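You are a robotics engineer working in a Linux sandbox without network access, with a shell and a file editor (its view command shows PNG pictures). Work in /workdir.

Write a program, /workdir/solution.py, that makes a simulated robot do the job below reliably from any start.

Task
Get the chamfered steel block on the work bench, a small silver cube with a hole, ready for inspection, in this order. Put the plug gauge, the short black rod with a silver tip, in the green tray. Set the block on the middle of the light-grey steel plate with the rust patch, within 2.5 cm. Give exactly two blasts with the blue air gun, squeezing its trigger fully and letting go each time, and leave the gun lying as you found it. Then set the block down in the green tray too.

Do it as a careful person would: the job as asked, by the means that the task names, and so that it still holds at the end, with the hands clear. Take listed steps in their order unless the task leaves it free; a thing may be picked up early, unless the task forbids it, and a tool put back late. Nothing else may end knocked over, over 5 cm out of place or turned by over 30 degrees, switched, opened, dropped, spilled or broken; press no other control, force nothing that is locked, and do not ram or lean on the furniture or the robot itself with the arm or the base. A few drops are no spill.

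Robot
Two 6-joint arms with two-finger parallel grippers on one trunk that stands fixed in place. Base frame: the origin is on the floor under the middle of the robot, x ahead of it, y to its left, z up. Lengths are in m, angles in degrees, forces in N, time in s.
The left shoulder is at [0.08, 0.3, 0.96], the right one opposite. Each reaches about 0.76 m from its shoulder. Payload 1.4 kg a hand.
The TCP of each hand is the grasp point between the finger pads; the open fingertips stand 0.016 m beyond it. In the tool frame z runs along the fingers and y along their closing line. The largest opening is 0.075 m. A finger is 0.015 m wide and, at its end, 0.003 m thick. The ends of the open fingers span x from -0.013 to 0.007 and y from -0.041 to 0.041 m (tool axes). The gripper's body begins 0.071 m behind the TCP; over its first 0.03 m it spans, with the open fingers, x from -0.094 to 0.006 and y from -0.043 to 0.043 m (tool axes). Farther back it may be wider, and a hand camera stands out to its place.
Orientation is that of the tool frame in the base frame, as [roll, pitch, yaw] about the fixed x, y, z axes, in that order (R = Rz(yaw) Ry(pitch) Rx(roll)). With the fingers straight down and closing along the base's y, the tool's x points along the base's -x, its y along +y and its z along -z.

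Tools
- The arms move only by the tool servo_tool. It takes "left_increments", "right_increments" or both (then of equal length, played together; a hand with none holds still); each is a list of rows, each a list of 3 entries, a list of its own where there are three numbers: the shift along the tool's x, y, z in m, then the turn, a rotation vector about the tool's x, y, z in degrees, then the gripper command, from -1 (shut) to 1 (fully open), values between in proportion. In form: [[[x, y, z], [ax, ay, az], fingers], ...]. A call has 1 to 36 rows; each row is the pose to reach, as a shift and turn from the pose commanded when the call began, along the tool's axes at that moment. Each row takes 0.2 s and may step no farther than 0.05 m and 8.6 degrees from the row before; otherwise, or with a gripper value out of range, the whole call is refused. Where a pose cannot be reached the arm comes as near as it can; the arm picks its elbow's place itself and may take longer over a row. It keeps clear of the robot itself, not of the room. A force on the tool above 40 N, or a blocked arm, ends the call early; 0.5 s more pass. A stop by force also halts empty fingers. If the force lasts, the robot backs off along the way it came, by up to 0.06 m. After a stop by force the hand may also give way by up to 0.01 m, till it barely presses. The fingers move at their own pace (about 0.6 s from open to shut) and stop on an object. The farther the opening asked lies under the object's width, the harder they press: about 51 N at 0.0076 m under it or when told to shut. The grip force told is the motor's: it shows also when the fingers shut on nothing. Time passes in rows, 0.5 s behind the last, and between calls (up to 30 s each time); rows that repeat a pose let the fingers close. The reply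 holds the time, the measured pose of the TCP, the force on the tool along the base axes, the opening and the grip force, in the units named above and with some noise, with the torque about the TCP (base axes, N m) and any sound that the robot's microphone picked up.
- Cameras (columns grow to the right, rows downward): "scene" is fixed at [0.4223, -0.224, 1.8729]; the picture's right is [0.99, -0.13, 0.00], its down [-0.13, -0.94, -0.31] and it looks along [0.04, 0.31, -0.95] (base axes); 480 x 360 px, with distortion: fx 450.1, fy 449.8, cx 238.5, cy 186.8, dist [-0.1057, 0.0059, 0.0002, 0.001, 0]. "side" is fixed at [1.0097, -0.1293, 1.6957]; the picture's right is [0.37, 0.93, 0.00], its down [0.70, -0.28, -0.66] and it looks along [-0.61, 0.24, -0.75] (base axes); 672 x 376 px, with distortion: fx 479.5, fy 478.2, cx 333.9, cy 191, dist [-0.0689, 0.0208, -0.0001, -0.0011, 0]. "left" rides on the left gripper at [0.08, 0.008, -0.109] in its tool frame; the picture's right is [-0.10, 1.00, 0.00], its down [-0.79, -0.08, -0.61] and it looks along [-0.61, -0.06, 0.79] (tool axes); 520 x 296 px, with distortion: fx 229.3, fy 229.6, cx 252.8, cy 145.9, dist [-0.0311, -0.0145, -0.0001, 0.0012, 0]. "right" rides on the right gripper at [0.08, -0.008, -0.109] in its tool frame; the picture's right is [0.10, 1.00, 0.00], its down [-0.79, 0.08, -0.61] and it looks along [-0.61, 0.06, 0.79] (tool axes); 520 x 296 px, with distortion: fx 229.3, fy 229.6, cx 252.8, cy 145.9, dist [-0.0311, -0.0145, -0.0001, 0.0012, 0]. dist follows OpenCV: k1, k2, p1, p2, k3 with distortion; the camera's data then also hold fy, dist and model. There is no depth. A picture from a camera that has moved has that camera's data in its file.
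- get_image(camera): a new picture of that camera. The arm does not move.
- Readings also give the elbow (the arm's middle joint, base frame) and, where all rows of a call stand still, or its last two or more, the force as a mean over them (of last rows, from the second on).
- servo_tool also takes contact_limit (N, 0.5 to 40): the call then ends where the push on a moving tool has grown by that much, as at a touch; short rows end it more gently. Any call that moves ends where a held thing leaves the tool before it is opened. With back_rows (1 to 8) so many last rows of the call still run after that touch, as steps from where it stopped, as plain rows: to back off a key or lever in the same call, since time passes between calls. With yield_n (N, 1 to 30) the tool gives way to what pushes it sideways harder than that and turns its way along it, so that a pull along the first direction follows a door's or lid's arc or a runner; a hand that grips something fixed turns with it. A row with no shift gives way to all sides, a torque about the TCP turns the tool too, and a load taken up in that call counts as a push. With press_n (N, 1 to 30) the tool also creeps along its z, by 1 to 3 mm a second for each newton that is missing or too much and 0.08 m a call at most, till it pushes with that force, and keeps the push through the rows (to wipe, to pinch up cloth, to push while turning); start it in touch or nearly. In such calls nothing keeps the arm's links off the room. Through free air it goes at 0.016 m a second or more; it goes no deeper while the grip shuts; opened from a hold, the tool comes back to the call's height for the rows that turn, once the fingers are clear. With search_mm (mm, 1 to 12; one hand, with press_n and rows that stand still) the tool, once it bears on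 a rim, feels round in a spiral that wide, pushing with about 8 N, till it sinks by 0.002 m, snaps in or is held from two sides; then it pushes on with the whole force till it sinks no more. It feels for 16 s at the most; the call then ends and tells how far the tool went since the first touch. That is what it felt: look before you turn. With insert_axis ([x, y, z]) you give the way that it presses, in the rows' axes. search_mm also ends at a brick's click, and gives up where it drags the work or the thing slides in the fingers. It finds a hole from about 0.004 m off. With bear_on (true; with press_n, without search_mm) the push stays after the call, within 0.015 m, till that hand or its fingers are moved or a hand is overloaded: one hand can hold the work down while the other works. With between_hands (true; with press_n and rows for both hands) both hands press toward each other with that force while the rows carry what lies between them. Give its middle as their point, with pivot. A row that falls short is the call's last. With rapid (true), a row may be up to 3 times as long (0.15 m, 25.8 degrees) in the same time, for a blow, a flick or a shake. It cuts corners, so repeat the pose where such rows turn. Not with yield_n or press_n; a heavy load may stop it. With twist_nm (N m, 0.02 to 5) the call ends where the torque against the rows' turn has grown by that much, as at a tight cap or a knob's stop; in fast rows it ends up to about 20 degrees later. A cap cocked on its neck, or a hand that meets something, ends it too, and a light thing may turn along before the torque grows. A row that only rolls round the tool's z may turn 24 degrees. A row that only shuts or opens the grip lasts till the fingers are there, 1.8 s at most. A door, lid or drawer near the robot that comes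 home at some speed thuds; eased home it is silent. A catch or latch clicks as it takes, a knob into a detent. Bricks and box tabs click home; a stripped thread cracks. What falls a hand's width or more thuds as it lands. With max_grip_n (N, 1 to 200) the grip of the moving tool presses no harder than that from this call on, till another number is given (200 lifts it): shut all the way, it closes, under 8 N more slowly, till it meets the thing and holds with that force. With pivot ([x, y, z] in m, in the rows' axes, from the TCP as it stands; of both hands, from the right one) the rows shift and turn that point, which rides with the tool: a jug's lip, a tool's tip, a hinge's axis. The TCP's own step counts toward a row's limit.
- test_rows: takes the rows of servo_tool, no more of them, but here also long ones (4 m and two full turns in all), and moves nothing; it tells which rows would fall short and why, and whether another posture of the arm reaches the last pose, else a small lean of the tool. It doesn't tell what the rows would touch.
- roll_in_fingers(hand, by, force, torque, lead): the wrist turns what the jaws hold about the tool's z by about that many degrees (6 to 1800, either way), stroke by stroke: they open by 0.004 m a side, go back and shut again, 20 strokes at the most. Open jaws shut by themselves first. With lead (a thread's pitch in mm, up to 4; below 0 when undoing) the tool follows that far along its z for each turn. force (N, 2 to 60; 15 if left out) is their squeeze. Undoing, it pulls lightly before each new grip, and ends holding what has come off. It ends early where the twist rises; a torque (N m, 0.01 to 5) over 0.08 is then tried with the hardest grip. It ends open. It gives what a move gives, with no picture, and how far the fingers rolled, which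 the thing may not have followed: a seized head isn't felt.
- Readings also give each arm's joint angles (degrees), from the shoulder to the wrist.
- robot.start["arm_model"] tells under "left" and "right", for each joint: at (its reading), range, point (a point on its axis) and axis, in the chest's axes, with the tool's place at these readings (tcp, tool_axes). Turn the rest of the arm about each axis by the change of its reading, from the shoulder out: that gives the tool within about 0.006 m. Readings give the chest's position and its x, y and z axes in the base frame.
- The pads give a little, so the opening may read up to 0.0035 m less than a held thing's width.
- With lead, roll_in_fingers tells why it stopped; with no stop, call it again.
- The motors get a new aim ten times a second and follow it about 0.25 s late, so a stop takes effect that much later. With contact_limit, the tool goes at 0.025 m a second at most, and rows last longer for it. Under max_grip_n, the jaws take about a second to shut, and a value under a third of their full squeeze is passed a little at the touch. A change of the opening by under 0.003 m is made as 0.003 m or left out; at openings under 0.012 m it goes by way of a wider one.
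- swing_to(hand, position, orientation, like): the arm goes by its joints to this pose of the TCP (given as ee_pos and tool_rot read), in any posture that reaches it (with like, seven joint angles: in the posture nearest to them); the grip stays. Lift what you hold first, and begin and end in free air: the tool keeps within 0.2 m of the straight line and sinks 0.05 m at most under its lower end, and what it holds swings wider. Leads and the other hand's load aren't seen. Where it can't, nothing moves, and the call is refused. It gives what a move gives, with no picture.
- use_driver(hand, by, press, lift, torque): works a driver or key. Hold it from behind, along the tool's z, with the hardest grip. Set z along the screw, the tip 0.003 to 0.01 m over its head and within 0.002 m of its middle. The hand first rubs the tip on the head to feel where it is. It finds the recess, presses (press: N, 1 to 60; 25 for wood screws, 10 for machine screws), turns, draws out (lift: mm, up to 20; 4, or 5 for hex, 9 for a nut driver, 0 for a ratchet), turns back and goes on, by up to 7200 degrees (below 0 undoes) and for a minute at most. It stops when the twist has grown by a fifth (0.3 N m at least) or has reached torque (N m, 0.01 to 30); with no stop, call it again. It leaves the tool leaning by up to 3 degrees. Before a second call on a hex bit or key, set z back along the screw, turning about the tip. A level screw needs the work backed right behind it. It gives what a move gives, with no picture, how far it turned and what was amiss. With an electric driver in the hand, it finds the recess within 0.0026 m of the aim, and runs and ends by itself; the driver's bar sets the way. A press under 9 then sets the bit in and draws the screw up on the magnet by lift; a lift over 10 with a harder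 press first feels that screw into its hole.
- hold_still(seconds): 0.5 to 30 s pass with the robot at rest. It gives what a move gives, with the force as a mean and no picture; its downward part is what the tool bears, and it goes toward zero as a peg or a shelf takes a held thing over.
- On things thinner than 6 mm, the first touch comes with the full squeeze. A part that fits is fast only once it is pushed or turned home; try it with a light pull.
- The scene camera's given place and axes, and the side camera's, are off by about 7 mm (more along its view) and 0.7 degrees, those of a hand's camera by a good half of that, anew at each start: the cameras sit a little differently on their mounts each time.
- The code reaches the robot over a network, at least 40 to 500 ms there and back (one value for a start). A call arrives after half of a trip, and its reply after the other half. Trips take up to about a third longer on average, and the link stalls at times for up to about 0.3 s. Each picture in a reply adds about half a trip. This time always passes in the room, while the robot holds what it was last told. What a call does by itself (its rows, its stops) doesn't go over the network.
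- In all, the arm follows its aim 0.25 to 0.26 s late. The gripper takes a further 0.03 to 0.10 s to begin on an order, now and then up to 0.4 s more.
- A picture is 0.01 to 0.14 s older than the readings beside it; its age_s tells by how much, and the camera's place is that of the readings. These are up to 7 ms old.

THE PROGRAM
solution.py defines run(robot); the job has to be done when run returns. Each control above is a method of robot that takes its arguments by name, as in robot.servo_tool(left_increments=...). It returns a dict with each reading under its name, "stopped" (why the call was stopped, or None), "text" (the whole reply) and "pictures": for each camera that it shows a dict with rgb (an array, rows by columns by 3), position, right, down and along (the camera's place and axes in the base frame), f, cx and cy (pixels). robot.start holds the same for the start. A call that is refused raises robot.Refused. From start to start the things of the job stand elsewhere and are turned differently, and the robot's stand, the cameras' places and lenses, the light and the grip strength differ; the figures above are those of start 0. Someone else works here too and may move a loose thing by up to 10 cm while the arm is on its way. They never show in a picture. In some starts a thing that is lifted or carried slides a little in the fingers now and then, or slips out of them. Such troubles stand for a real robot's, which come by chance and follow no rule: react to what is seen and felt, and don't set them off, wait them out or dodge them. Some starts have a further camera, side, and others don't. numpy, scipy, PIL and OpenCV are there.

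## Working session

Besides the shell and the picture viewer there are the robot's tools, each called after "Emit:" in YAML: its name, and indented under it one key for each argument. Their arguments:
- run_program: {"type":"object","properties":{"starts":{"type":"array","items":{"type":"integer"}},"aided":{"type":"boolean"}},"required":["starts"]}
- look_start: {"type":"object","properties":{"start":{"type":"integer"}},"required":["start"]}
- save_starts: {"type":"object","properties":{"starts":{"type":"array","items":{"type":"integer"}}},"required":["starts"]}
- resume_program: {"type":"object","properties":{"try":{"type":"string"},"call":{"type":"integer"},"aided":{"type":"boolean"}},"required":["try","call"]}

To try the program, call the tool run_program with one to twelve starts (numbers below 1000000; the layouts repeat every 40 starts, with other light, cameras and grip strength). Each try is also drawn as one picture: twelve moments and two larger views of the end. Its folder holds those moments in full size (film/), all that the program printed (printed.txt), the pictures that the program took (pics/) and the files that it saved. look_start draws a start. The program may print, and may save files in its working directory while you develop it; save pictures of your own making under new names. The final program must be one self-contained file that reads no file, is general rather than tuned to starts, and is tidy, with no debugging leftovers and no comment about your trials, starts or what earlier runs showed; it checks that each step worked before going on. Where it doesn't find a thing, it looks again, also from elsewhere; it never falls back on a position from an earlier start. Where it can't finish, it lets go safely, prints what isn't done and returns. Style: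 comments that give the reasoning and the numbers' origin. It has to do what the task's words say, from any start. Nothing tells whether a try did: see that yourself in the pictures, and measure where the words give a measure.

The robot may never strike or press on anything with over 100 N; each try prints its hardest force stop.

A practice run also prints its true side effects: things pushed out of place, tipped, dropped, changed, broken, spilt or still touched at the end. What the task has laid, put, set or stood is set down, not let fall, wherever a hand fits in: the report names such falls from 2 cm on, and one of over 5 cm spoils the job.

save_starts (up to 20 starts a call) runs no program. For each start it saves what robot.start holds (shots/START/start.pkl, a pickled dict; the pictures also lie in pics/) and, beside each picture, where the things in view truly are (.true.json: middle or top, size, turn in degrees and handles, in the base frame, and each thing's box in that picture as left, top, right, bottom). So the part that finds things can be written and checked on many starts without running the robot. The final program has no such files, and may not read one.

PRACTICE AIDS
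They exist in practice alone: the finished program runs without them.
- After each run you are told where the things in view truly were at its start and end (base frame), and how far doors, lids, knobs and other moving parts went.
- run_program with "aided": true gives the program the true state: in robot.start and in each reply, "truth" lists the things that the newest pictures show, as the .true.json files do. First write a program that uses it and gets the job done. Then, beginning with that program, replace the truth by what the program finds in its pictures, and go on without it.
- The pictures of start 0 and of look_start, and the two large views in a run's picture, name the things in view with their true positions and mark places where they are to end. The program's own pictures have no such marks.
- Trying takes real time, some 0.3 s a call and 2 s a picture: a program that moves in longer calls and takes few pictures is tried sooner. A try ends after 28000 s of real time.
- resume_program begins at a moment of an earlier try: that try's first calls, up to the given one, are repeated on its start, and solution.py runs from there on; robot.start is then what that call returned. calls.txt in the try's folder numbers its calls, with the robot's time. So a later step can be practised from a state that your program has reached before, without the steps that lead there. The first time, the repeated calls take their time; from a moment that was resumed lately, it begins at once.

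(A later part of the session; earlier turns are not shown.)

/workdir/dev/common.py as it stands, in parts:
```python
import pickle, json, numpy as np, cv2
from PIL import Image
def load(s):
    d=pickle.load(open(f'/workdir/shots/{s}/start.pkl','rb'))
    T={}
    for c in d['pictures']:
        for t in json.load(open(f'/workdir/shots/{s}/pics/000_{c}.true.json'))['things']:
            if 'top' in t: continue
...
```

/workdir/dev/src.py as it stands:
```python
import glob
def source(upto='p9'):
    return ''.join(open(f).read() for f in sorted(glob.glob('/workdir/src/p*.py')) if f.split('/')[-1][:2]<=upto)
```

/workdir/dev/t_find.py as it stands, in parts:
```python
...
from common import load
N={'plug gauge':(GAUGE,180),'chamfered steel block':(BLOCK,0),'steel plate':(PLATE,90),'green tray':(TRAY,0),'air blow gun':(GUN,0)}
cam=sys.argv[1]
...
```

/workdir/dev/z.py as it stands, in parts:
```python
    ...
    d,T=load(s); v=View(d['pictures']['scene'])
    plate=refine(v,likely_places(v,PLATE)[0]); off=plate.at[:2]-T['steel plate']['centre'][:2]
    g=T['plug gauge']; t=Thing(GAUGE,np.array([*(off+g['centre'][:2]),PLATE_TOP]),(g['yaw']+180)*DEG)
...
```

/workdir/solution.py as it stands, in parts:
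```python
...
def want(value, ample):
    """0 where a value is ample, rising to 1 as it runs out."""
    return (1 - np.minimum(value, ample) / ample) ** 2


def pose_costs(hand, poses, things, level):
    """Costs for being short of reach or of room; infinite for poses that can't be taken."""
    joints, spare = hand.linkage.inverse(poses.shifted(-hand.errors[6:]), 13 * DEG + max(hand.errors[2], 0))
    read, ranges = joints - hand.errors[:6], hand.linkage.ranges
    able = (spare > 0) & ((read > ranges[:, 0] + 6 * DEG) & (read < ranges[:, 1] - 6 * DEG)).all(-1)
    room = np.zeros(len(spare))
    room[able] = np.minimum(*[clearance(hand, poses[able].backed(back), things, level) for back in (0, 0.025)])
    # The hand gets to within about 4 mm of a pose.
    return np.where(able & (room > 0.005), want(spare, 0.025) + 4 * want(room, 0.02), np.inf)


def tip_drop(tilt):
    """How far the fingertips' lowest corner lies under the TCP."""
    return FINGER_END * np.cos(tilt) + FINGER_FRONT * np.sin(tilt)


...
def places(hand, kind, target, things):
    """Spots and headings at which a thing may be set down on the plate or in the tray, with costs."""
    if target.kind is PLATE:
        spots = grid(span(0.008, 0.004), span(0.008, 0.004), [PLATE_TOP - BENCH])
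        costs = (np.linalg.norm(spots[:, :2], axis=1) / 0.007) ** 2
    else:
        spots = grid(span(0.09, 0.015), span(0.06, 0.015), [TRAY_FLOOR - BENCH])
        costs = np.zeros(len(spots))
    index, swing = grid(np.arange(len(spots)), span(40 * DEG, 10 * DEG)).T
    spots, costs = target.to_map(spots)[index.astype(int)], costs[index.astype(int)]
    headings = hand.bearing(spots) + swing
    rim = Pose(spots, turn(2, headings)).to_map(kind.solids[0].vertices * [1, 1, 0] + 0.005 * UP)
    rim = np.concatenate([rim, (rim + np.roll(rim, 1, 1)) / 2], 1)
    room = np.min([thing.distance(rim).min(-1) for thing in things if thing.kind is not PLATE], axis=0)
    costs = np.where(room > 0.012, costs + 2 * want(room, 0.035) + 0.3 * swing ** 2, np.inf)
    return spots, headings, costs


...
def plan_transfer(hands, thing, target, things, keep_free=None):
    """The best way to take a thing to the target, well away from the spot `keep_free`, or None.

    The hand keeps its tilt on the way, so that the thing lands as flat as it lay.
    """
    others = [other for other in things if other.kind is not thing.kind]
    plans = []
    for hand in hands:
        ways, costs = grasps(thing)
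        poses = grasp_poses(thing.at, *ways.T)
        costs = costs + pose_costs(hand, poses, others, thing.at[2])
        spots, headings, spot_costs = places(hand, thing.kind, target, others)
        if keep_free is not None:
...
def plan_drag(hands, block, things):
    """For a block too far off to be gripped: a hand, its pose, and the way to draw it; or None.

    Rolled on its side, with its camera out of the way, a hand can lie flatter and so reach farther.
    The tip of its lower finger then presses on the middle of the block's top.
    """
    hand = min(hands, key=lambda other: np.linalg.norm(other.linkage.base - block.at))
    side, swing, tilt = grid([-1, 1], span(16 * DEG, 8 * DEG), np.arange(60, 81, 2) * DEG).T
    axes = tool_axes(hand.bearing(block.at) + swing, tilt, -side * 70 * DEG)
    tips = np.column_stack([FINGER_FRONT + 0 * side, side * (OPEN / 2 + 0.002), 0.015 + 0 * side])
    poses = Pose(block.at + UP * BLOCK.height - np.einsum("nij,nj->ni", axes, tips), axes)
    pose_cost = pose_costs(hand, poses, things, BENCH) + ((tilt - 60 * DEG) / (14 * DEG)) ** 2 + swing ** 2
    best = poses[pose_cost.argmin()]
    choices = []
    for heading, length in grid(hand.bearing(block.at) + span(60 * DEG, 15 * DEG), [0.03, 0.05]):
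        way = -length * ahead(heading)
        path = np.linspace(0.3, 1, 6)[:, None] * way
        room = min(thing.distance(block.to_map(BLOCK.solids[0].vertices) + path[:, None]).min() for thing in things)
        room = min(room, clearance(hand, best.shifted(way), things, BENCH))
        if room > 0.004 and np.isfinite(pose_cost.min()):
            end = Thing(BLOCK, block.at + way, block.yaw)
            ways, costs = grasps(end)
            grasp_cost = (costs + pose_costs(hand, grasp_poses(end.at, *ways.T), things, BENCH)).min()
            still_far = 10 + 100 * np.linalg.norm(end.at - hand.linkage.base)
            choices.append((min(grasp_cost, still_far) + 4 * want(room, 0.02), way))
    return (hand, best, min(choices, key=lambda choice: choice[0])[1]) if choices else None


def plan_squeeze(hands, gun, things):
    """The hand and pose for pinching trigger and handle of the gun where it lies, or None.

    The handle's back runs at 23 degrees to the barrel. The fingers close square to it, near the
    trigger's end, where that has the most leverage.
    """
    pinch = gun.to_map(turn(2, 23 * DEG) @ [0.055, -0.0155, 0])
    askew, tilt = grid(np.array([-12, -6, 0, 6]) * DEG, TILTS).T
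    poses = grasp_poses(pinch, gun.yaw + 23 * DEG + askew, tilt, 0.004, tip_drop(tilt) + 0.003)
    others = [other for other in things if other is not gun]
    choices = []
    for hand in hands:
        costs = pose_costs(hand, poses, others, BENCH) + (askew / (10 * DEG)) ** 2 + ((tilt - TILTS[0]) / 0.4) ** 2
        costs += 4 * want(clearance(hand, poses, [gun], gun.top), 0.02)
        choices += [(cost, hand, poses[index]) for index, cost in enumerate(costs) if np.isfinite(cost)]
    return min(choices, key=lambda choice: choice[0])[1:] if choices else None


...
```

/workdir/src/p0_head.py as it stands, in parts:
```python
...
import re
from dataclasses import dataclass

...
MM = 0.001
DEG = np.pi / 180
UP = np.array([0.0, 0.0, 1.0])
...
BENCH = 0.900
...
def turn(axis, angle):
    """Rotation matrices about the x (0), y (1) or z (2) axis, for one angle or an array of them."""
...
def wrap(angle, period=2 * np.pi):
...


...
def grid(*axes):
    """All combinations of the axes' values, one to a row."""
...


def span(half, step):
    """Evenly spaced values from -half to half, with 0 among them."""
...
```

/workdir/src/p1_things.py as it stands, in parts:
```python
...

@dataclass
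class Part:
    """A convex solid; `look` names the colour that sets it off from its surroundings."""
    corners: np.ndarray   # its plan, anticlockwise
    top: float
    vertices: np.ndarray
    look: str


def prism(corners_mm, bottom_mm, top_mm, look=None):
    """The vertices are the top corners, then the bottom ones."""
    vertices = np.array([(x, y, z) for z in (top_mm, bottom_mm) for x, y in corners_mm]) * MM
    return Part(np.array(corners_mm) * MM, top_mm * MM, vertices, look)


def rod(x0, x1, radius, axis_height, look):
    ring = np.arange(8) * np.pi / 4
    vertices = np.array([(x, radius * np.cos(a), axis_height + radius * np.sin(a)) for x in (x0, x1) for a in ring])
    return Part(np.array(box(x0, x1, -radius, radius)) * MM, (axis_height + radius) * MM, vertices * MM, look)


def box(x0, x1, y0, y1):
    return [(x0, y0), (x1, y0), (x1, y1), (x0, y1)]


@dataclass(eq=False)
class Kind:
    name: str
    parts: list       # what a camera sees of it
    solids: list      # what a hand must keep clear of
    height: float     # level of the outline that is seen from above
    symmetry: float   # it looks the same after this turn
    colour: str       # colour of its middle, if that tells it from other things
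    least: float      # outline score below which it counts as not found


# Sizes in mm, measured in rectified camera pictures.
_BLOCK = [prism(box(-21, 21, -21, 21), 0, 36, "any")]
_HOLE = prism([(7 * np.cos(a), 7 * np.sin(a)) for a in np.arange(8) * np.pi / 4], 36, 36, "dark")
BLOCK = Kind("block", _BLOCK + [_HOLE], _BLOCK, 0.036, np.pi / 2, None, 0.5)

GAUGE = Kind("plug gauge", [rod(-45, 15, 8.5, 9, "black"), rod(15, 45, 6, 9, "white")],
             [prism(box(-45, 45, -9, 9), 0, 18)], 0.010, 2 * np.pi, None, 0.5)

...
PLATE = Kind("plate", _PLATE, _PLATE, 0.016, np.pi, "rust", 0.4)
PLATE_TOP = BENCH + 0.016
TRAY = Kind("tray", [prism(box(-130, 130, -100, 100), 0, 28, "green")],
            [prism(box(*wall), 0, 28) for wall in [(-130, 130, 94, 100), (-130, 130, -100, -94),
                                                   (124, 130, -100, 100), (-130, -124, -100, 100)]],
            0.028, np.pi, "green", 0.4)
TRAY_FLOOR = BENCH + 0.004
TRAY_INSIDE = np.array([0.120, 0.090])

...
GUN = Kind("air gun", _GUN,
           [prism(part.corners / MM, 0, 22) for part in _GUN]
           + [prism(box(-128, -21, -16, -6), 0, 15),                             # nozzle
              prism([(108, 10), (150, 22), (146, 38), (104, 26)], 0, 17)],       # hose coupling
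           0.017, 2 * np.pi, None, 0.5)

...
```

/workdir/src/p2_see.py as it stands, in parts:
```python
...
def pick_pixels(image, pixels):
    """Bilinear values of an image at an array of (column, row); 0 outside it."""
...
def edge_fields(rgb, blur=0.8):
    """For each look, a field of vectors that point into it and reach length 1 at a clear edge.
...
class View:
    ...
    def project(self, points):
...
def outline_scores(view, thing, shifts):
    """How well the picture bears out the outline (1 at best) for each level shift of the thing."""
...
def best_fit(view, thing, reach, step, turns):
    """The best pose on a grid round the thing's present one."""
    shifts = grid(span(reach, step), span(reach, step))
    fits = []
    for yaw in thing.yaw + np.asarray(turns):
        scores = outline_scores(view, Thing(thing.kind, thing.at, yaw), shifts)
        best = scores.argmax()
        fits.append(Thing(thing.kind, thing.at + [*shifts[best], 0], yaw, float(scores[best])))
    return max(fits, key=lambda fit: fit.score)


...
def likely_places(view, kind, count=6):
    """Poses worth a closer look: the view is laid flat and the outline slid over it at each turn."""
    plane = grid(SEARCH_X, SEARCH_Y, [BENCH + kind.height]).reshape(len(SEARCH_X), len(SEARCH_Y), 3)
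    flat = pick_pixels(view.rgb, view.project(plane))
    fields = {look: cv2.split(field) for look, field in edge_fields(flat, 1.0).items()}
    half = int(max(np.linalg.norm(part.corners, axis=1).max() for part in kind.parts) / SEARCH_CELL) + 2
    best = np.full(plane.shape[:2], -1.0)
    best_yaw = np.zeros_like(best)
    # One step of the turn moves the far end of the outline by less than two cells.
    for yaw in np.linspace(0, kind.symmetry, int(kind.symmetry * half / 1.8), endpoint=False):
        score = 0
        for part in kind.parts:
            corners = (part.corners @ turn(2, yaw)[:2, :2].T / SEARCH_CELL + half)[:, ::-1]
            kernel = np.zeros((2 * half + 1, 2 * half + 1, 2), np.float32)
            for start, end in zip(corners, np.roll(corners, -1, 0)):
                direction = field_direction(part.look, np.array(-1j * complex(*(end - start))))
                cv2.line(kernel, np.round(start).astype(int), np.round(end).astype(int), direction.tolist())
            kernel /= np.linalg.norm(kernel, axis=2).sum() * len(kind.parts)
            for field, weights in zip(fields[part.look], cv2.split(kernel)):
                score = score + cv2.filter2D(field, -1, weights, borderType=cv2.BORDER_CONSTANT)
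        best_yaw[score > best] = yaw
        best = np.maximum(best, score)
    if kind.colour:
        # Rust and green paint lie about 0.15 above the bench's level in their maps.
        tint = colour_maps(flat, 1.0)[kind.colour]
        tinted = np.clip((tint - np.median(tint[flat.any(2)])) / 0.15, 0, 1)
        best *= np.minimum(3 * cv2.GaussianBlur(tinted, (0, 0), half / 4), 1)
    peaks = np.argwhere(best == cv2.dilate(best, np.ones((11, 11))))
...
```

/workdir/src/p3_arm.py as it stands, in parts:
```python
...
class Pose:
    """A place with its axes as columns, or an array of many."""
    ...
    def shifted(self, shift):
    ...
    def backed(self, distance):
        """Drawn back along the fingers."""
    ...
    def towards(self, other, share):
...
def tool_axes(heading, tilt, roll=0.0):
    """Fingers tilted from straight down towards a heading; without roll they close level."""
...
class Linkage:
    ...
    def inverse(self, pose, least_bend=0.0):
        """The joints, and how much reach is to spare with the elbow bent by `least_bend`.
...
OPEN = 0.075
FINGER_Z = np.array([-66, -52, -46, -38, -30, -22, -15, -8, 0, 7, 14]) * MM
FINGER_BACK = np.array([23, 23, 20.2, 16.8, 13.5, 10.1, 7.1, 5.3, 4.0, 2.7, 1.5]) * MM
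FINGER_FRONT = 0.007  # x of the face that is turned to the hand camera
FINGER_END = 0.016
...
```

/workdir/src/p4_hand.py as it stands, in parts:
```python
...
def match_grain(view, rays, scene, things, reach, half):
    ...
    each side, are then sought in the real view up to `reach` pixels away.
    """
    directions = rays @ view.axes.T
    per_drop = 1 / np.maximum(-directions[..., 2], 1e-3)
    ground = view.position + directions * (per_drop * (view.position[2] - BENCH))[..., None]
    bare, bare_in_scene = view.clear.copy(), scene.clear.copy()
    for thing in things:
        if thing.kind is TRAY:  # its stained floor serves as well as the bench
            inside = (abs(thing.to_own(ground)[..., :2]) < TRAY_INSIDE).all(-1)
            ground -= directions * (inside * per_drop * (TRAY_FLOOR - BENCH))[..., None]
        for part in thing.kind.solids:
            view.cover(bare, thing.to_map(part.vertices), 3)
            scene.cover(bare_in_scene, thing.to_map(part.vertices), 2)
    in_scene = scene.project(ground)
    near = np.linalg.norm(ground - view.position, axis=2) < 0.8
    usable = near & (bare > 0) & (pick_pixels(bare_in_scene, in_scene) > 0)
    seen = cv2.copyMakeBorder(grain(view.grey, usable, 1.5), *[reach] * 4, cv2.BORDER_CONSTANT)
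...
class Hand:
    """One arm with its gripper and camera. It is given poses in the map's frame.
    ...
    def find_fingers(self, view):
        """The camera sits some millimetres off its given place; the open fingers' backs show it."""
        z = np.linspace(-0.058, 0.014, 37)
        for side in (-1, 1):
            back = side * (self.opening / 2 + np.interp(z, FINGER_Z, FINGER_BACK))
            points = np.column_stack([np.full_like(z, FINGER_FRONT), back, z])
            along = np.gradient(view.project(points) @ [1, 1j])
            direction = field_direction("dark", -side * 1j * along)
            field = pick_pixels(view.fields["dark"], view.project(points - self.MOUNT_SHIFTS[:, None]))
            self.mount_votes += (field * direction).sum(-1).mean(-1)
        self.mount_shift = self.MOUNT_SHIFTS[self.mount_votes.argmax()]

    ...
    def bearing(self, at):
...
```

View /workdir/dev/o.png

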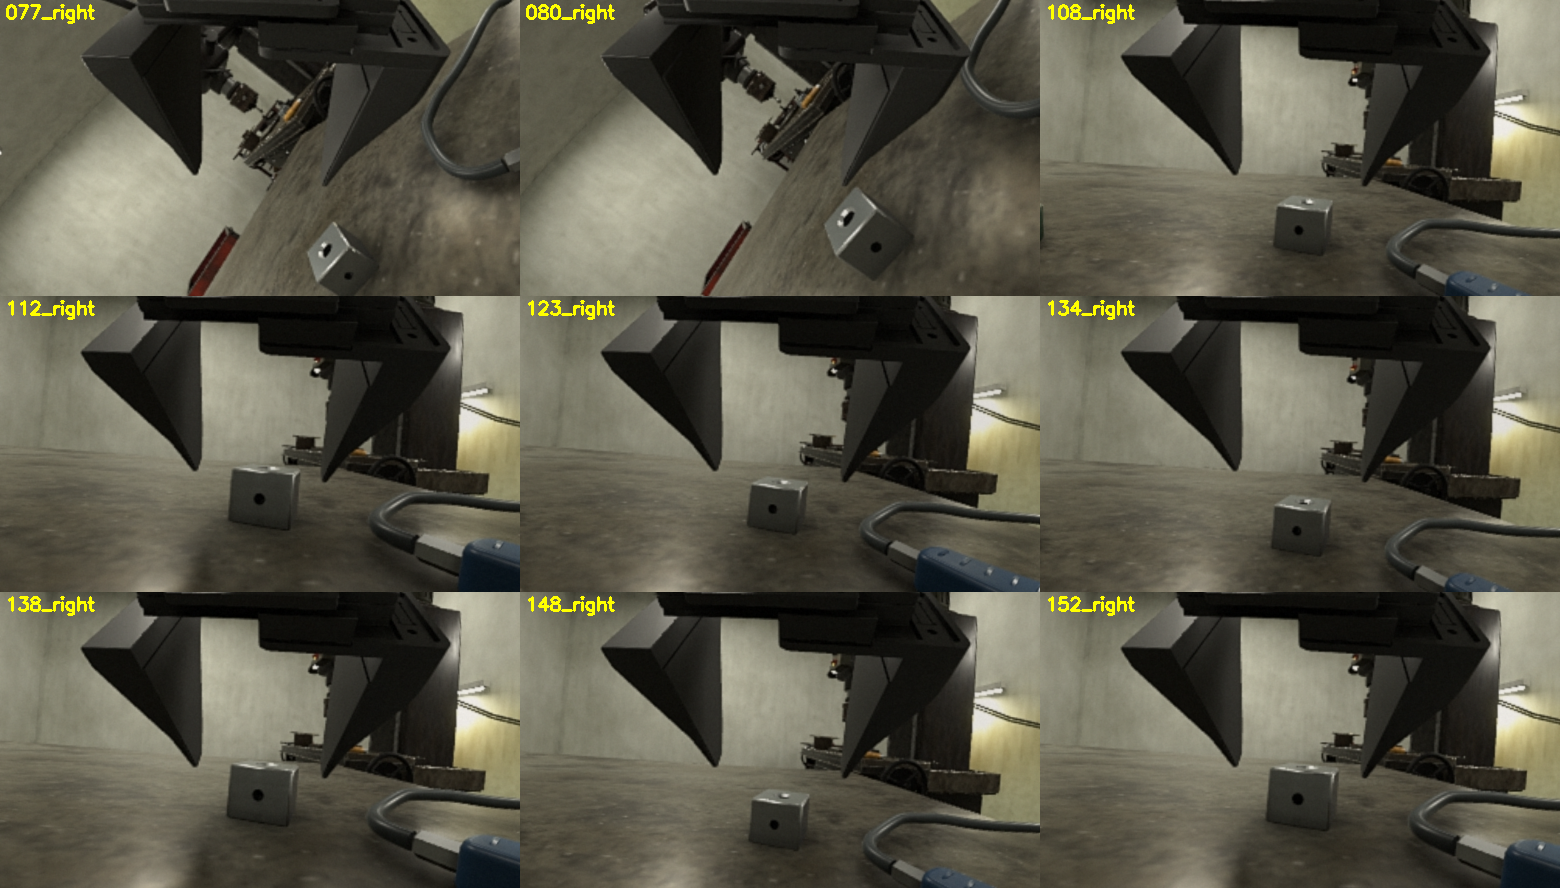

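View /workdir/runs/012_start5/film.png

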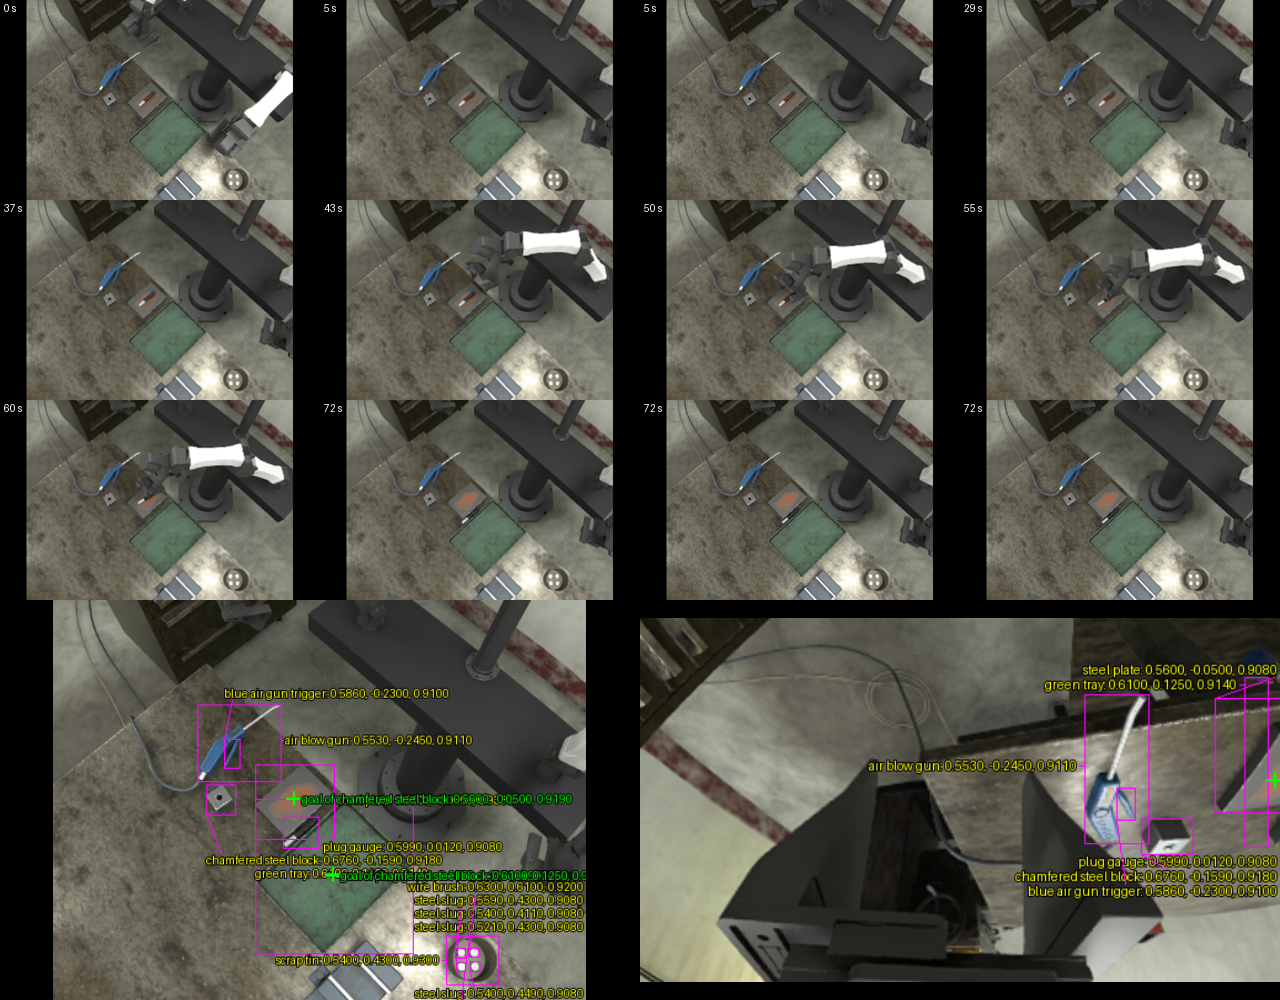

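```bash
cd /workdir; python3 - <<'E'
p='src/p0_head.py'; s=open(p).read()
s=s.replace("from dataclasses import dataclass","from dataclasses import dataclass, field, replace")
open(p,'w').write(s)

p='src/p1_things.py'; s=open(p).read()
i=s.index('@dataclass\nclass Thing:')
s=s[:i]+'''@dataclass
class Thing:
    """A kind of thing at a place: `at` is the middle of its underside."""
    kind: Kind
    at: np.ndarray
    yaw: float
    lean: np.ndarray = field(default_factory=lambda: np.eye(3))  # if it has fallen onto an edge
    score: float = 0.0

    def to_map(self, points):
        return self.at + np.asarray(points, float) @ (turn(2, self.yaw) @ self.lean).T

    def to_own(self, points):
        return (np.asarray(points, float) - self.at) @ (turn(2, self.yaw) @ self.lean)

    @property
    def vertices(self):
        return self.to_map(np.vstack([part.vertices for part in self.kind.solids]))

    @property
    def top(self):
        return self.vertices[:, 2].max()

    @property
    def foot(self):
        """Under its middle, level with its lowest corner."""
        return np.array([*self.vertices.mean(0)[:2], self.vertices[:, 2].min()])

    def distance(self, points):
        """Distance of points from its solids (negative inside; a little short near corners)."""
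        own = self.to_own(points)
        nearest = np.inf
        for part in self.kind.solids:
            side = np.roll(part.corners, -1, 0) - part.corners
            normals = side[:, ::-1] * [1, -1] / np.linalg.norm(side, axis=1)[:, None]
            beside = (own[..., :2] @ normals.T - (part.corners * normals).sum(1)).max(-1)
            above = own[..., 2] - part.top
            outside = np.hypot(np.maximum(beside, 0), np.maximum(above, 0))
            nearest = np.minimum(nearest, outside + np.minimum(np.maximum(beside, above), 0))
        return nearest


def gap(first, second):
    """Level distance between two things' middles."""
    return float(np.linalg.norm((first.at - second.at)[:2]))


def rested(thing, supports):
    """The block or the gauge at the height and lean at which its middle lies lowest."""
    if thing.kind is BLOCK:  # the underside is taken 3 mm smaller, as its place is known no better
        underside, slopes = grid(span(0.018, 0.0045), span(0.018, 0.0045), [0]), grid(*[span(0.8, 0.05)] * 2, [0])
    else:
        underside, slopes = grid(span(0.042, 0.003), [0], [0]), grid(span(0.6, 0.02), [0], [0])
    points = Thing(thing.kind, np.array([*thing.at[:2], BENCH]), thing.yaw).to_map(underside)
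    ground = np.full(len(points), BENCH)
    for support in supports:
        if support.kind is TRAY:
            ground[(abs(support.to_own(points)[:, :2]) < TRAY_OUTSIDE).all(1)] = TRAY_FLOOR
    for support in supports:
        ground = np.where(support.distance(points) <= 0, np.maximum(ground, support.top), ground)
    heights = (ground - slopes @ underside.T).max(1)
    best = (heights + MM * np.linalg.norm(slopes, axis=1)).argmin()
    lean = turn(1, -np.arctan(slopes[best, 0])) @ turn(0, np.arctan(slopes[best, 1]))
    return replace(thing, at=np.array([*thing.at[:2], heights[best]]), lean=lean)


'''
s=s.replace("TRAY_INSIDE = np.array([0.120, 0.090])","TRAY_OUTSIDE = np.array([0.130, 0.100])")
s=s.replace('''    least: float      # outline score below which it counts as not found
''','''    least: float      # outline score below which it counts as not found

    @property
    def width(self):
        return 2 * self.solids[0].corners[:, 1].max()
''')
s=s.replace("np.pi / 2, None, 0.5)","np.pi / 2, None, 0.58)").replace("0.010, 2 * np.pi, None, 0.5)","0.010, 2 * np.pi, None, 0.77)").replace("0.017, 2 * np.pi, None, 0.5)","0.017, 2 * np.pi, None, 0.62)")
s=s.replace("[prism(box(-45, 45, -9, 9), 0, 18)]","[prism(box(-45, 45, -8.5, 8.5), 0, 17)]")
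open(p,'w').write(s)

p='src/p2_see.py'; s=open(p).read()
s=s.replace("outline_scores(view, Thing(thing.kind, thing.at, yaw), shifts)","outline_scores(view, replace(thing, yaw=yaw), shifts)")
s=s.replace("Thing(thing.kind, thing.at + [*shifts[best], 0], yaw, float(scores[best]))","replace(thing, at=thing.at + [*shifts[best], 0], yaw=yaw, score=float(scores[best]))")
s=s.replace("for field, weights in zip(fields[part.look], cv2.split(kernel)):\n                score = score + cv2.filter2D(field,","for component, weights in zip(fields[part.look], cv2.split(kernel)):\n                score = score + cv2.filter2D(component,")
s=s.replace("fields = {look: cv2.split(field) for look, field in edge_fields(flat, 1.0).items()}","fields = {look: cv2.split(vectors) for look, vectors in edge_fields(flat, 1.0).items()}")
open(p,'w').write(s)

p='src/p4_hand.py'; s=open(p).read()
s=s.replace("< TRAY_INSIDE).all(-1)","< TRAY_OUTSIDE).all(-1)")
s=s.replace('''            field = pick_pixels(view.fields["dark"], view.project(points - self.MOUNT_SHIFTS[:, None]))
            self.mount_votes += (field * direction).sum(-1).mean(-1)''','''            seen = pick_pixels(view.fields["dark"], view.project(points - self.MOUNT_SHIFTS[:, None]))
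            self.mount_votes += (seen * direction).sum(-1).mean(-1)''')
open(p,'w').write(s)
E
cat > src/p5_plan.py <<'E'
# ---------------------------------------------------------------------------------------------
# Choosing poses
# ---------------------------------------------------------------------------------------------

APPROACH = 0.085  # a hand comes in along its fingers from this far; from there it sees what it is after

# The bench is nearly as high as the shoulders, so the farther a thing lies, the flatter the hand
# has to be. Beyond 58 degrees its camera would touch the bench.
TILTS = np.array([30, 35, 40, 44, 48, 52, 55, 58]) * DEG

BODY_POINTS = grid(np.linspace(-0.094, 0.006, 5), np.linspace(-0.043, 0.043, 5), [-0.071, -0.1, -0.13])
CAMERA_POINTS = grid(span(0.011, 0.011), span(0.011, 0.011), [-0.022, -0.011, 0])  # a cube behind its lens


def finger_points(opening, shut):
    """Points in the space that the fingers sweep between two openings, for one opening or many."""
    z, across, outward, side = grid(np.array([16, 10, 4, -3, -10, -25, -40, -55, -70]) * MM,
                                    [0, 0.5, 1], [0, 0.5, 1], [-1, 1]).T
    x = FINGER_FRONT + across * (np.interp(z, [-0.071, FINGER_END], [-0.05, -0.010]) - FINGER_FRONT)
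    back = np.asarray(opening)[..., None] / 2 + np.interp(z, FINGER_Z, FINGER_BACK)
    return np.stack(np.broadcast_arrays(x, side * (shut / 2 + outward * (back - shut / 2)), z), -1)


def body_room(hand, poses, things):
    """How near the gripper's body and camera come to the bench or to a thing."""
    points = poses.to_map(np.vstack([BODY_POINTS, hand.mount.to_map(CAMERA_POINTS)]))
    return np.min([points[..., 2] - BENCH] + [thing.distance(points) for thing in things], axis=0).min(-1)


def finger_room(poses, fingers, things, level):
    """How near the fingers come to whatever stands higher than the level that they work on."""
    points = poses.to_map(fingers)
    distances = [thing.distance(points) for thing in things if thing.top > level + MM]
    return np.min([np.ones(points.shape[:-1])] + distances, axis=0).min(-1)


def want(value, ample):
    """0 where a value is ample, rising to 1 as it runs out."""
    return (1 - np.minimum(value, ample) / ample) ** 2


def pose_costs(hand, poses, fingers, things, level, least_room=0.003):
    """Costs for being short of reach or of room; infinite for poses that can't be taken."""
    joints, spare = hand.linkage.inverse(poses.shifted(-hand.errors[6:]), 13 * DEG + max(hand.errors[2], 0))
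    read, ranges = joints - hand.errors[:6], hand.linkage.ranges
    able = (spare > 0) & ((read > ranges[:, 0] + 6 * DEG) & (read < ranges[:, 1] - 6 * DEG)).all(-1)
    costs = np.full(len(able), np.inf)
    if able.any():
        fingers = np.broadcast_to(fingers, (len(able),) + fingers.shape[-2:])[able]
        body = np.minimum(*[body_room(hand, poses[able].backed(back), things) for back in (0, 0.025)])
        tips = np.minimum(*[finger_room(poses[able].backed(back), fingers, things, level) for back in (0, 0.025)])
        # The hand gets to within about 4 mm of a pose.
        costs[able] = np.where((body > 0.005) & (tips > least_room),
                               want(spare[able], 0.025) + 4 * want(np.minimum(body, tips), 0.02)
                               + 10 * want(tips, 0.006), np.inf)
    return costs


def tip_drop(tilt):
    """How far the fingertips' lowest corner lies under the TCP."""
    return FINGER_END * np.cos(tilt) + FINGER_FRONT * np.sin(tilt)


def ahead(heading):
    return np.stack([np.cos(heading), np.sin(heading), np.zeros_like(heading)], -1)


def grasp_poses(at, heading, tilt, short, height):
    """The TCP lies `short` before a point and `height` above it."""
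    offset = UP * np.asarray(height)[..., None] - ahead(heading) * np.asarray(short)[..., None]
    return Pose(at + offset, tool_axes(heading, tilt))


def grasps(thing):
    """Poses and openings for taking the block or the gauge, with their costs.

    Either one turns into line with the closing fingers, so these may come a little askew.
    """
    if thing.kind is BLOCK:
        side, askew, tilt, short, height, opening = grid(
            np.arange(4) * np.pi / 2, span(16 * DEG, 8 * DEG), TILTS, [0.004, 0.009, 0.014],
            [0.008, 0.012, 0.016, 0.020, 0.024], [OPEN, 0.060]).T
        poses = grasp_poses(thing.vertices.mean(0), thing.yaw + side + askew, tilt, short, height)
        slack = (opening - abs(poses.axes[..., 1] @ (thing.vertices - thing.vertices.mean(0)).T).max(1) * 2) / 2
        costs = (askew / (14 * DEG)) ** 2 + ((short - 0.004) / 0.009) ** 2 + ((height - 0.008) / 0.007) ** 2
    else:
        # Best by the handle near the rod's middle; in a narrow place by an end, or off its axis.
        side, askew, tilt, along, aside, opening = grid(
            [0, np.pi], span(24 * DEG, 6 * DEG), TILTS, [-0.012, -0.034, 0.034],
            span(0.003, 0.003), [0.055, 0.034, 0.025, 0.018]).T
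        at = thing.to_map(np.column_stack([along, aside, 0 * along]))
        poses = grasp_poses(at, thing.yaw + side + askew, tilt, 0.006, tip_drop(tilt) + 0.002)
        slack = opening / 2 - np.where(along > 0, 0.006, 0.009) - abs(aside) - 0.012 * abs(np.sin(askew))
        costs = (askew / (18 * DEG)) ** 2 + 2 * (abs(along) > 0.02) + 100 * abs(aside)
    costs = costs + ((tilt - TILTS[0]) / 0.4) ** 2 + 4 * want(slack, 0.014) + 10 * want(slack, 0.005)
    return poses[slack > 0], opening[slack > 0], costs[slack > 0]


def release_opening(kind):
    return kind.width + 0.022


def carried(pose, thing, spot, swing):
    """Where a hand that has taken a thing at this pose must go to turn it and put it on a spot."""
    hold = pose.axes.T @ (thing.foot - pose.at) * [1, 0, 1]  # the fingers draw it into their middle
    axes = turn(2, swing) @ pose.axes
    return Pose(spot - axes @ hold, axes)


def places(hand, kind, target, things):
    """Spots and headings at which a thing may be set down on the plate or in the tray, with costs."""
    if target.kind is PLATE:
        spots = grid(span(0.008, 0.004), span(0.008, 0.004), [PLATE_TOP - BENCH])
        costs = (np.linalg.norm(spots[:, :2], axis=1) / 0.007) ** 2
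    else:
        spots = grid(span(0.09, 0.015), span(0.06, 0.015), [TRAY_FLOOR - BENCH])
        # The side by the plate is the shorter way, and keeps the hand off the vice on the other side.
        plate = next(thing for thing in things if thing.kind is PLATE)
        costs = 5 * np.linalg.norm(target.to_map(spots) - plate.at, axis=1)
    index, swing = grid(np.arange(len(spots)), span(40 * DEG, 10 * DEG)).T
    spots, costs = target.to_map(spots)[index.astype(int)], costs[index.astype(int)]
    headings = hand.bearing(spots) + swing
    rim = Pose(spots, turn(2, headings)).to_map(kind.solids[0].vertices * [1, 1, 0] + 0.005 * UP)
    rim = np.concatenate([rim, (rim + np.roll(rim, 1, 1)) / 2], 1)
    room = np.min([thing.distance(rim).min(-1) for thing in things if thing.kind is not PLATE], axis=0)
    costs = np.where(room > 0.012, costs + 2 * want(room, 0.035) + 0.3 * swing ** 2, np.inf)
    return spots, headings, costs


@dataclass
class Plan:
    cost: float
    hand: Hand
    grasp: Pose
    opening: float
    spot: np.ndarray   # where the middle of the thing's underside is to go
    swing: float       # by how much the hand turns it on the way


def plan_transfer(hands, thing, target, things, keep_free=None):
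    """The best way to take a thing to the target, well away from the spot `keep_free`, or None.

    The hand keeps its tilt on the way, so that the thing lands as flat as it lay.
    """
    others = [other for other in things if other.kind is not thing.kind]
    poses, openings, grasp_costs = grasps(thing)
    tilts = np.arccos(-poses.axes[:, 2, 2])
    closing = finger_points(openings, np.where(thing.kind is BLOCK, BLOCK.width, 0.012))
    releasing = finger_points(release_opening(thing.kind), thing.kind.width)
    # Beside the gauge the tapered fingers may wedge themselves in: it is light and gives way.
    least_room = 0.003 if thing.kind is BLOCK else -0.003
    plans = []
    for hand in hands:
        costs = grasp_costs + pose_costs(hand, poses, closing, others, thing.at[2], least_room)
        spots, headings, spot_costs = places(hand, thing.kind, target, others)
        if keep_free is not None:
            spot_costs = spot_costs + 30 * want(np.linalg.norm(spots - keep_free, axis=1), 0.10)
        if target.kind is PLATE:
            # The hand on the tray's side has to take it up again, so leave it square to that hand.
            tray = next(other for other in others if other.kind is TRAY)
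            next_hand = min(hands, key=lambda other: np.linalg.norm(other.linkage.base - tray.at))
            askew = wrap(headings - next_hand.bearing(spots), np.pi / 2 if thing.kind is BLOCK else np.pi)
            spot_costs = spot_costs + 3 * askew ** 2
        for tilt in TILTS:
            best = np.where(np.isclose(tilts, tilt), costs, np.inf).argmin()
            if costs[best] + spot_costs.min() >= min([plan.cost for plan in plans], default=np.inf):
                continue
            swings = headings - np.arctan2(*poses.axes[best, 1::-1, 2])
            totals = costs[best] + spot_costs + pose_costs(
                hand, carried(poses[best], thing, spots, swings), releasing, others, spots[0, 2])
            place = totals.argmin()
            if np.isfinite(totals[place]):
                plans.append(Plan(totals[place], hand, poses[best], openings[best], spots[place], swings[place]))
    return min(plans, key=lambda plan: plan.cost, default=None)


def carrying_poses(hand, thing, taken, placed, things):
    """The ends of the lowest level path that clears everything by 15 mm.

    The lower a thing is carried, the less far it falls if it slips.
    """
    path = [taken.towards(placed, share) for share in np.linspace(0, 1, 50)]
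    path = Pose(np.array([pose.at for pose in path]), np.array([pose.axes for pose in path]))
    track = path.at * [1, 1, 0] + BENCH * UP
    passed = [other.top for other in things if other.distance(track).min() < 0.06]
    height = max(passed + [thing.foot[2]]) + taken.at[2] - thing.foot[2] + 0.015
    while body_room(hand, Pose(track + (height - BENCH) * UP, path.axes), things).min() < 0.015:
        height += 0.003
    return [pose.shifted(UP * (height - pose.at[2])) for pose in (taken, placed)]


def plan_drag(hands, block, things):
    """For a block that no hand can grip where it lies: a hand, its pose, and the way to draw it.

    Rolled on its side, with its camera out of the way, a hand can lie flatter and so reach farther.
    The tip of its lower finger then presses on the middle of the block's top.
    """
    hand = min(hands, key=lambda other: np.linalg.norm(other.linkage.base - block.at))
    side, swing, tilt = grid([-1, 1], span(16 * DEG, 8 * DEG), np.arange(60, 81, 2) * DEG).T
    axes = tool_axes(hand.bearing(block.at) + swing, tilt, -side * 70 * DEG)
    tips = np.column_stack([FINGER_FRONT + 0 * side, side * (OPEN / 2 + 0.002), 0.015 + 0 * side])
    poses = Pose(block.to_map(UP * BLOCK.height) - np.einsum("nij,nj->ni", axes, tips), axes)
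    fingers = finger_points(OPEN, OPEN)
    costs = pose_costs(hand, poses, fingers, things, BENCH) + ((tilt - 60 * DEG) / (14 * DEG)) ** 2 + swing ** 2
    pose = poses[costs.argmin()]
    heading, length = grid(hand.bearing(block.at) + span(105 * DEG, 15 * DEG), [0.02, 0.035, 0.05]).T
    ways = -ahead(heading) * length[:, None]
    rim = np.vstack([block.vertices, (block.vertices + np.roll(block.vertices, 1, 0)) / 2])
    swept = rim + np.linspace(0, 1, 6)[:, None, None, None] * ways[:, None]
    room = np.min([thing.distance(swept).min(-1) for thing in things], axis=0)
    # At 0.62 m from the turntable, with 35 mm free all round, the block is easy to grip.
    too_far = np.maximum(np.linalg.norm((block.at + ways - hand.linkage.base)[:, :2], axis=1) - 0.62, 0)
    way_costs = (150 * too_far + 6 * want(room[-1], 0.035) + 10 * length
                 + pose_costs(hand, Pose(pose.at + ways, np.tile(pose.axes, (len(ways), 1, 1))), fingers, things, BENCH))
    way_costs[room.min(0) < np.minimum(room[0], 0.006) - MM] = np.inf
    return (hand, pose, ways[way_costs.argmin()]) if np.isfinite(costs.min() + way_costs.min()) else None


def plan_squeeze(hands, gun, things):
    """The hand and pose for pinching trigger and handle of the gun where it lies, or None.

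    The fingers close near the trigger's end, where it has the most leverage. The trigger stays
    flat against its finger, so the gun ends up unturned if that comes at the trigger's own angle.
    """
    askew, tilt = grid(np.array([-18, -12, -6, 0, 6]) * DEG, TILTS).T
    poses = grasp_poses(gun.to_map([0.061, 0.009, 0]), gun.yaw + 37 * DEG + askew, tilt, 0.004, tip_drop(tilt) + 0.003)
    others = [other for other in things if other is not gun]
    choices = []
    for hand in hands:
        costs = (pose_costs(hand, poses, finger_points(OPEN, 0.04), others, BENCH)
                 + 4 * want(body_room(hand, poses, [gun]), 0.02) + (askew / (6 * DEG)) ** 2 + ((tilt - TILTS[0]) / 0.4) ** 2)
        choices += [(cost, hand, poses[index]) for index, cost in enumerate(costs) if np.isfinite(cost)]
    return min(choices, key=lambda choice: choice[0])[1:] if choices else None


E
cat > dev/t_plan.py <<'E'
import sys,time
from src import source
exec(source('p5'))
from common import load
N={'plug gauge':(GAUGE,180),'chamfered steel block':(BLOCK,0),'steel plate':(PLATE,90),'green tray':(TRAY,0),'air blow gun':(GUN,-2)}
class Rb: pass
def truth(T):
    return {k:Thing(k,np.array([*T[n]['centre'][:2],PLATE_TOP if k is GAUGE else BENCH]),(T[n]['yaw']+dy)*DEG) for n,(k,dy) in N.items()}
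def tilt(p): return np.arccos(-p.axes[2,2])/DEG
def head(p): return np.arctan2(p.axes[1,2],p.axes[0,2])
if __name__=='__main__':
  for s in range(int(sys.argv[1]),int(sys.argv[2])):
    d,T=load(s); rb=Rb(); rb.start=d; H=[Hand(rb,x) for x in('left','right')]; W=truth(T); t0=time.time()
    o=f'{s:2d}'
    for k,t in ((GAUGE,TRAY),(BLOCK,PLATE),(GUN,None),(BLOCK,TRAY)):
        if k is GUN:
            q=plan_squeeze(H,W[GUN],list(W.values())); o+=' | gun '+(f'{q[0].side[0]} t{tilt(q[1]):.0f} {wrap(head(q[1])-W[GUN].yaw)/DEG:3.0f} c{body_room(q[0],q[1],list(W.values()))*1000:3.0f}' if q else 'NONE'); continue
        kf=None
        if k is GAUGE:
            hh=min(H,key=lambda h:np.linalg.norm(h.linkage.base-W[TRAY].at))
            q=plan_transfer(H,Thing(BLOCK,W[PLATE].at+UP*.016,hh.bearing(W[PLATE].at)),W[TRAY],[W[x] for x in (PLATE,TRAY,GUN)]); kf=q and q.spot
        for n in range(5):
            p=plan_transfer(H,W[k],W[t],list(W.values()),kf)
            if p or t is not PLATE: break
            q=plan_drag(H,W[k],[W[x] for x in W if x is not k])
            if not q: break
            o+=f' D{tilt(q[1]):.0f}/{np.linalg.norm(q[2])*1000:.0f}'; W[k]=replace(W[k],at=W[k].at+q[2])
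        if p is None:
            o+=' | NONE'; W[k]=Thing(k,W[t].at+UP*.016,.8); continue
        o+=f' | {p.hand.side[0]} t{tilt(p.grasp):.0f} h{(p.grasp.at[2]-W[k].at[2])*1000:.0f} o{p.opening*1000:.0f} c{p.cost:.1f}'
        W[k]=Thing(k,p.spot,head(p.grasp)+p.swing)
    print(o,round(time.time()-t0),flush=True)
E
cd dev; (OMP_NUM_THREADS=1 python3 t_plan.py 0 20 > a.txt 2>&1 & OMP_NUM_THREADS=1 python3 t_plan.py 20 40 > b.txt 2>&1; wait); cat a.txt b.txt
```

```text
 0 | l t30 h19 o55 c1.1 | r t44 h26 o75 c0.5 | gun r t30  37 c 57 | l t30 h26 o75 c0.7 7
 1 | l t35 h19 o55 c1.1 | r t48 h30 o75 c3.1 | gun r t30  37 c 57 | l t30 h26 o75 c0.9 6
 2 | l t40 h19 o55 c1.5 | r t40 h26 o75 c0.3 | gun r t35  37 c 52 | l t40 h26 o75 c1.0 8
 3 | l t35 h19 o55 c1.2 | r t44 h26 o75 c1.4 | gun r t30  37 c 57 | l t35 h26 o75 c0.8 7
 4 | l t55 h17 o55 c19.7 | r t55 h30 o75 c3.2 | gun r t30  37 c 57 | l t58 h26 o75 c5.4 3
 5 | l t44 h18 o55 c1.7 | r t48 h26 o75 c0.8 | gun r t35  37 c 53 | l t44 h26 o75 c1.1 7
 6 | l t35 h19 o55 c1.5 | r t48 h26 o75 c1.0 | gun r t30  37 c 57 | l t35 h26 o75 c0.9 7
 7 | l t35 h19 o55 c1.5 | r t44 h26 o75 c1.5 | gun r t30  37 c 57 | l t35 h26 o75 c1.0 7
 8 | l t40 h19 o55 c1.2 | r t55 h30 o75 c2.6 | gun r t35  37 c 52 | l t40 h26 o75 c0.9 6
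 9 | l t40 h19 o55 c1.2 | r t30 h26 o75 c0.0 | gun r t30  37 c 57 | l t30 h26 o75 c0.8 7
10 | l t48 h18 o55 c2.7 D80/50 D68/50 | r t55 h42 o75 c11.1 | gun r t44  37 c 31 | l t48 h26 o75 c1.5 6
11 | l t40 h19 o55 c1.3 | r t40 h26 o75 c0.3 | gun r t35  37 c 52 | l t40 h26 o75 c0.9 7
12 | l t48 h18 o55 c2.2 | r t48 h26 o75 c1.3 | gun r t44  37 c 29 | l t48 h26 o75 c1.3 6
13 | l t30 h19 o55 c1.1 | r t35 h26 o75 c0.3 | gun r t30  37 c 57 | l t30 h26 o75 c0.9 5
14 | l t40 h19 o55 c1.5 | r t52 h26 o75 c3.5 | gun r t35  37 c 52 | l t40 h26 o75 c1.0 7
15 | l t40 h19 o55 c1.7 D66/50 | l t52 h26 o75 c1.7 | gun r t40  37 c 41 | l t30 h26 o75 c0.9 4
16 | l t30 h19 o55 c1.1 | r t30 h26 o75 c0.1 | gun r t30  37 c 57 | l t30 h26 o75 c0.7 8
17 | l t40 h19 o55 c1.6 D68/50 | r t55 h30 o75 c2.2 | gun r t44  37 c 32 | l t44 h26 o75 c1.2 5
18 | l t40 h19 o55 c1.5 | r t40 h26 o75 c0.3 | gun r t35  37 c 52 | l t40 h26 o75 c1.1 7
19 | l t30 h19 o55 c1.4 | r t48 h30 o75 c1.4 | gun r t30  37 c 57 | l t30 h26 o75 c0.8 6
20 | l t40 h19 o55 c1.5 | r t44 h26 o75 c0.5 | gun r t30  37 c 57 | l t35 h26 o75 c0.9 7
21 | l t40 h19 o55 c1.2 D64/50 | r t52 h26 o75 c2.7 | gun r t35  37 c 53 | l t40 h26 o75 c1.0 6
22 | l t30 h19 o55 c1.1 | r t40 h26 o60 c0.9 | gun r t30  37 c 57 | l t30 h26 o75 c0.7 6
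23 | l t35 h19 o55 c1.3 | r t30 h26 o75 c0.0 | gun r t30  37 c 57 | l t35 h26 o75 c0.9 9
24 | l t40 h19 o55 c1.3 D70/50 | r t52 h26 o75 c2.3 | gun r t35  37 c 53 | l t40 h26 o75 c0.9 6
25 | l t40 h19 o55 c1.4 | l t55 h26 o75 c5.9 | gun r t35  37 c 53 | l t40 h26 o75 c1.0 6
26 | l t35 h19 o55 c1.3 | r t44 h26 o75 c0.9 | gun r t30  37 c 57 | l t35 h26 o75 c0.9 7
27 | l t48 h18 o55 c1.8 | r t48 h30 o75 c1.3 | gun r t44  37 c 31 | l t48 h26 o75 c1.5 6
28 | l t35 h19 o55 c1.0 | r t44 h26 o75 c1.1 | gun r t30  37 c 57 | l t35 h26 o75 c0.8 8
29 | l t48 h18 o55 c2.6 D80/50 D68/50 | r t52 h26 o75 c2.2 | gun r t44  37 c 30 | l t48 h26 o75 c1.6 6
30 | l t40 h19 o55 c1.3 D70/50 | r t55 h26 o75 c5.1 | gun r t35  37 c 53 | l t40 h26 o75 c0.9 6
31 | l t48 h18 o55 c2.1 | r t48 h26 o60 c2.3 | gun r t44  37 c 31 | l t48 h26 o75 c1.5 6
32 | l t40 h19 o55 c1.1 | r t48 h30 o75 c3.5 | gun r t35  37 c 52 | l t35 h26 o75 c0.8 5
33 | l t35 h19 o55 c1.5 | r t52 h26 o75 c1.0 | gun r t30  37 c 57 | l t35 h26 o75 c0.9 6
34 | l t44 h18 o55 c1.7 | r t48 h26 o75 c2.9 | gun r t35  37 c 53 | l t44 h26 o75 c1.1 6
35 | l t44 h18 o55 c2.2 | r t52 h26 o75 c1.4 | gun r t35  37 c 53 | l t44 h26 o75 c1.3 7
36 | l t35 h19 o55 c1.0 D62/50 | r t55 h26 o75 c2.9 | gun r t30  37 c 57 | l t30 h26 o75 c0.8 6
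37 | l t35 h19 o55 c1.2 | l t55 h38 o75 c8.3 | gun r t40  37 c 40 | l t30 h26 o75 c0.8 4
38 | l t35 h19 o55 c1.7 | r t55 h30 o75 c4.4 | gun r t35  37 c 53 | l t35 h26 o75 c1.2 6
39 | l t35 h19 o55 c1.2 | r t58 h30 o75 c6.1 | gun r t35  37 c 53 | l t35 h26 o75 c0.8 5
```

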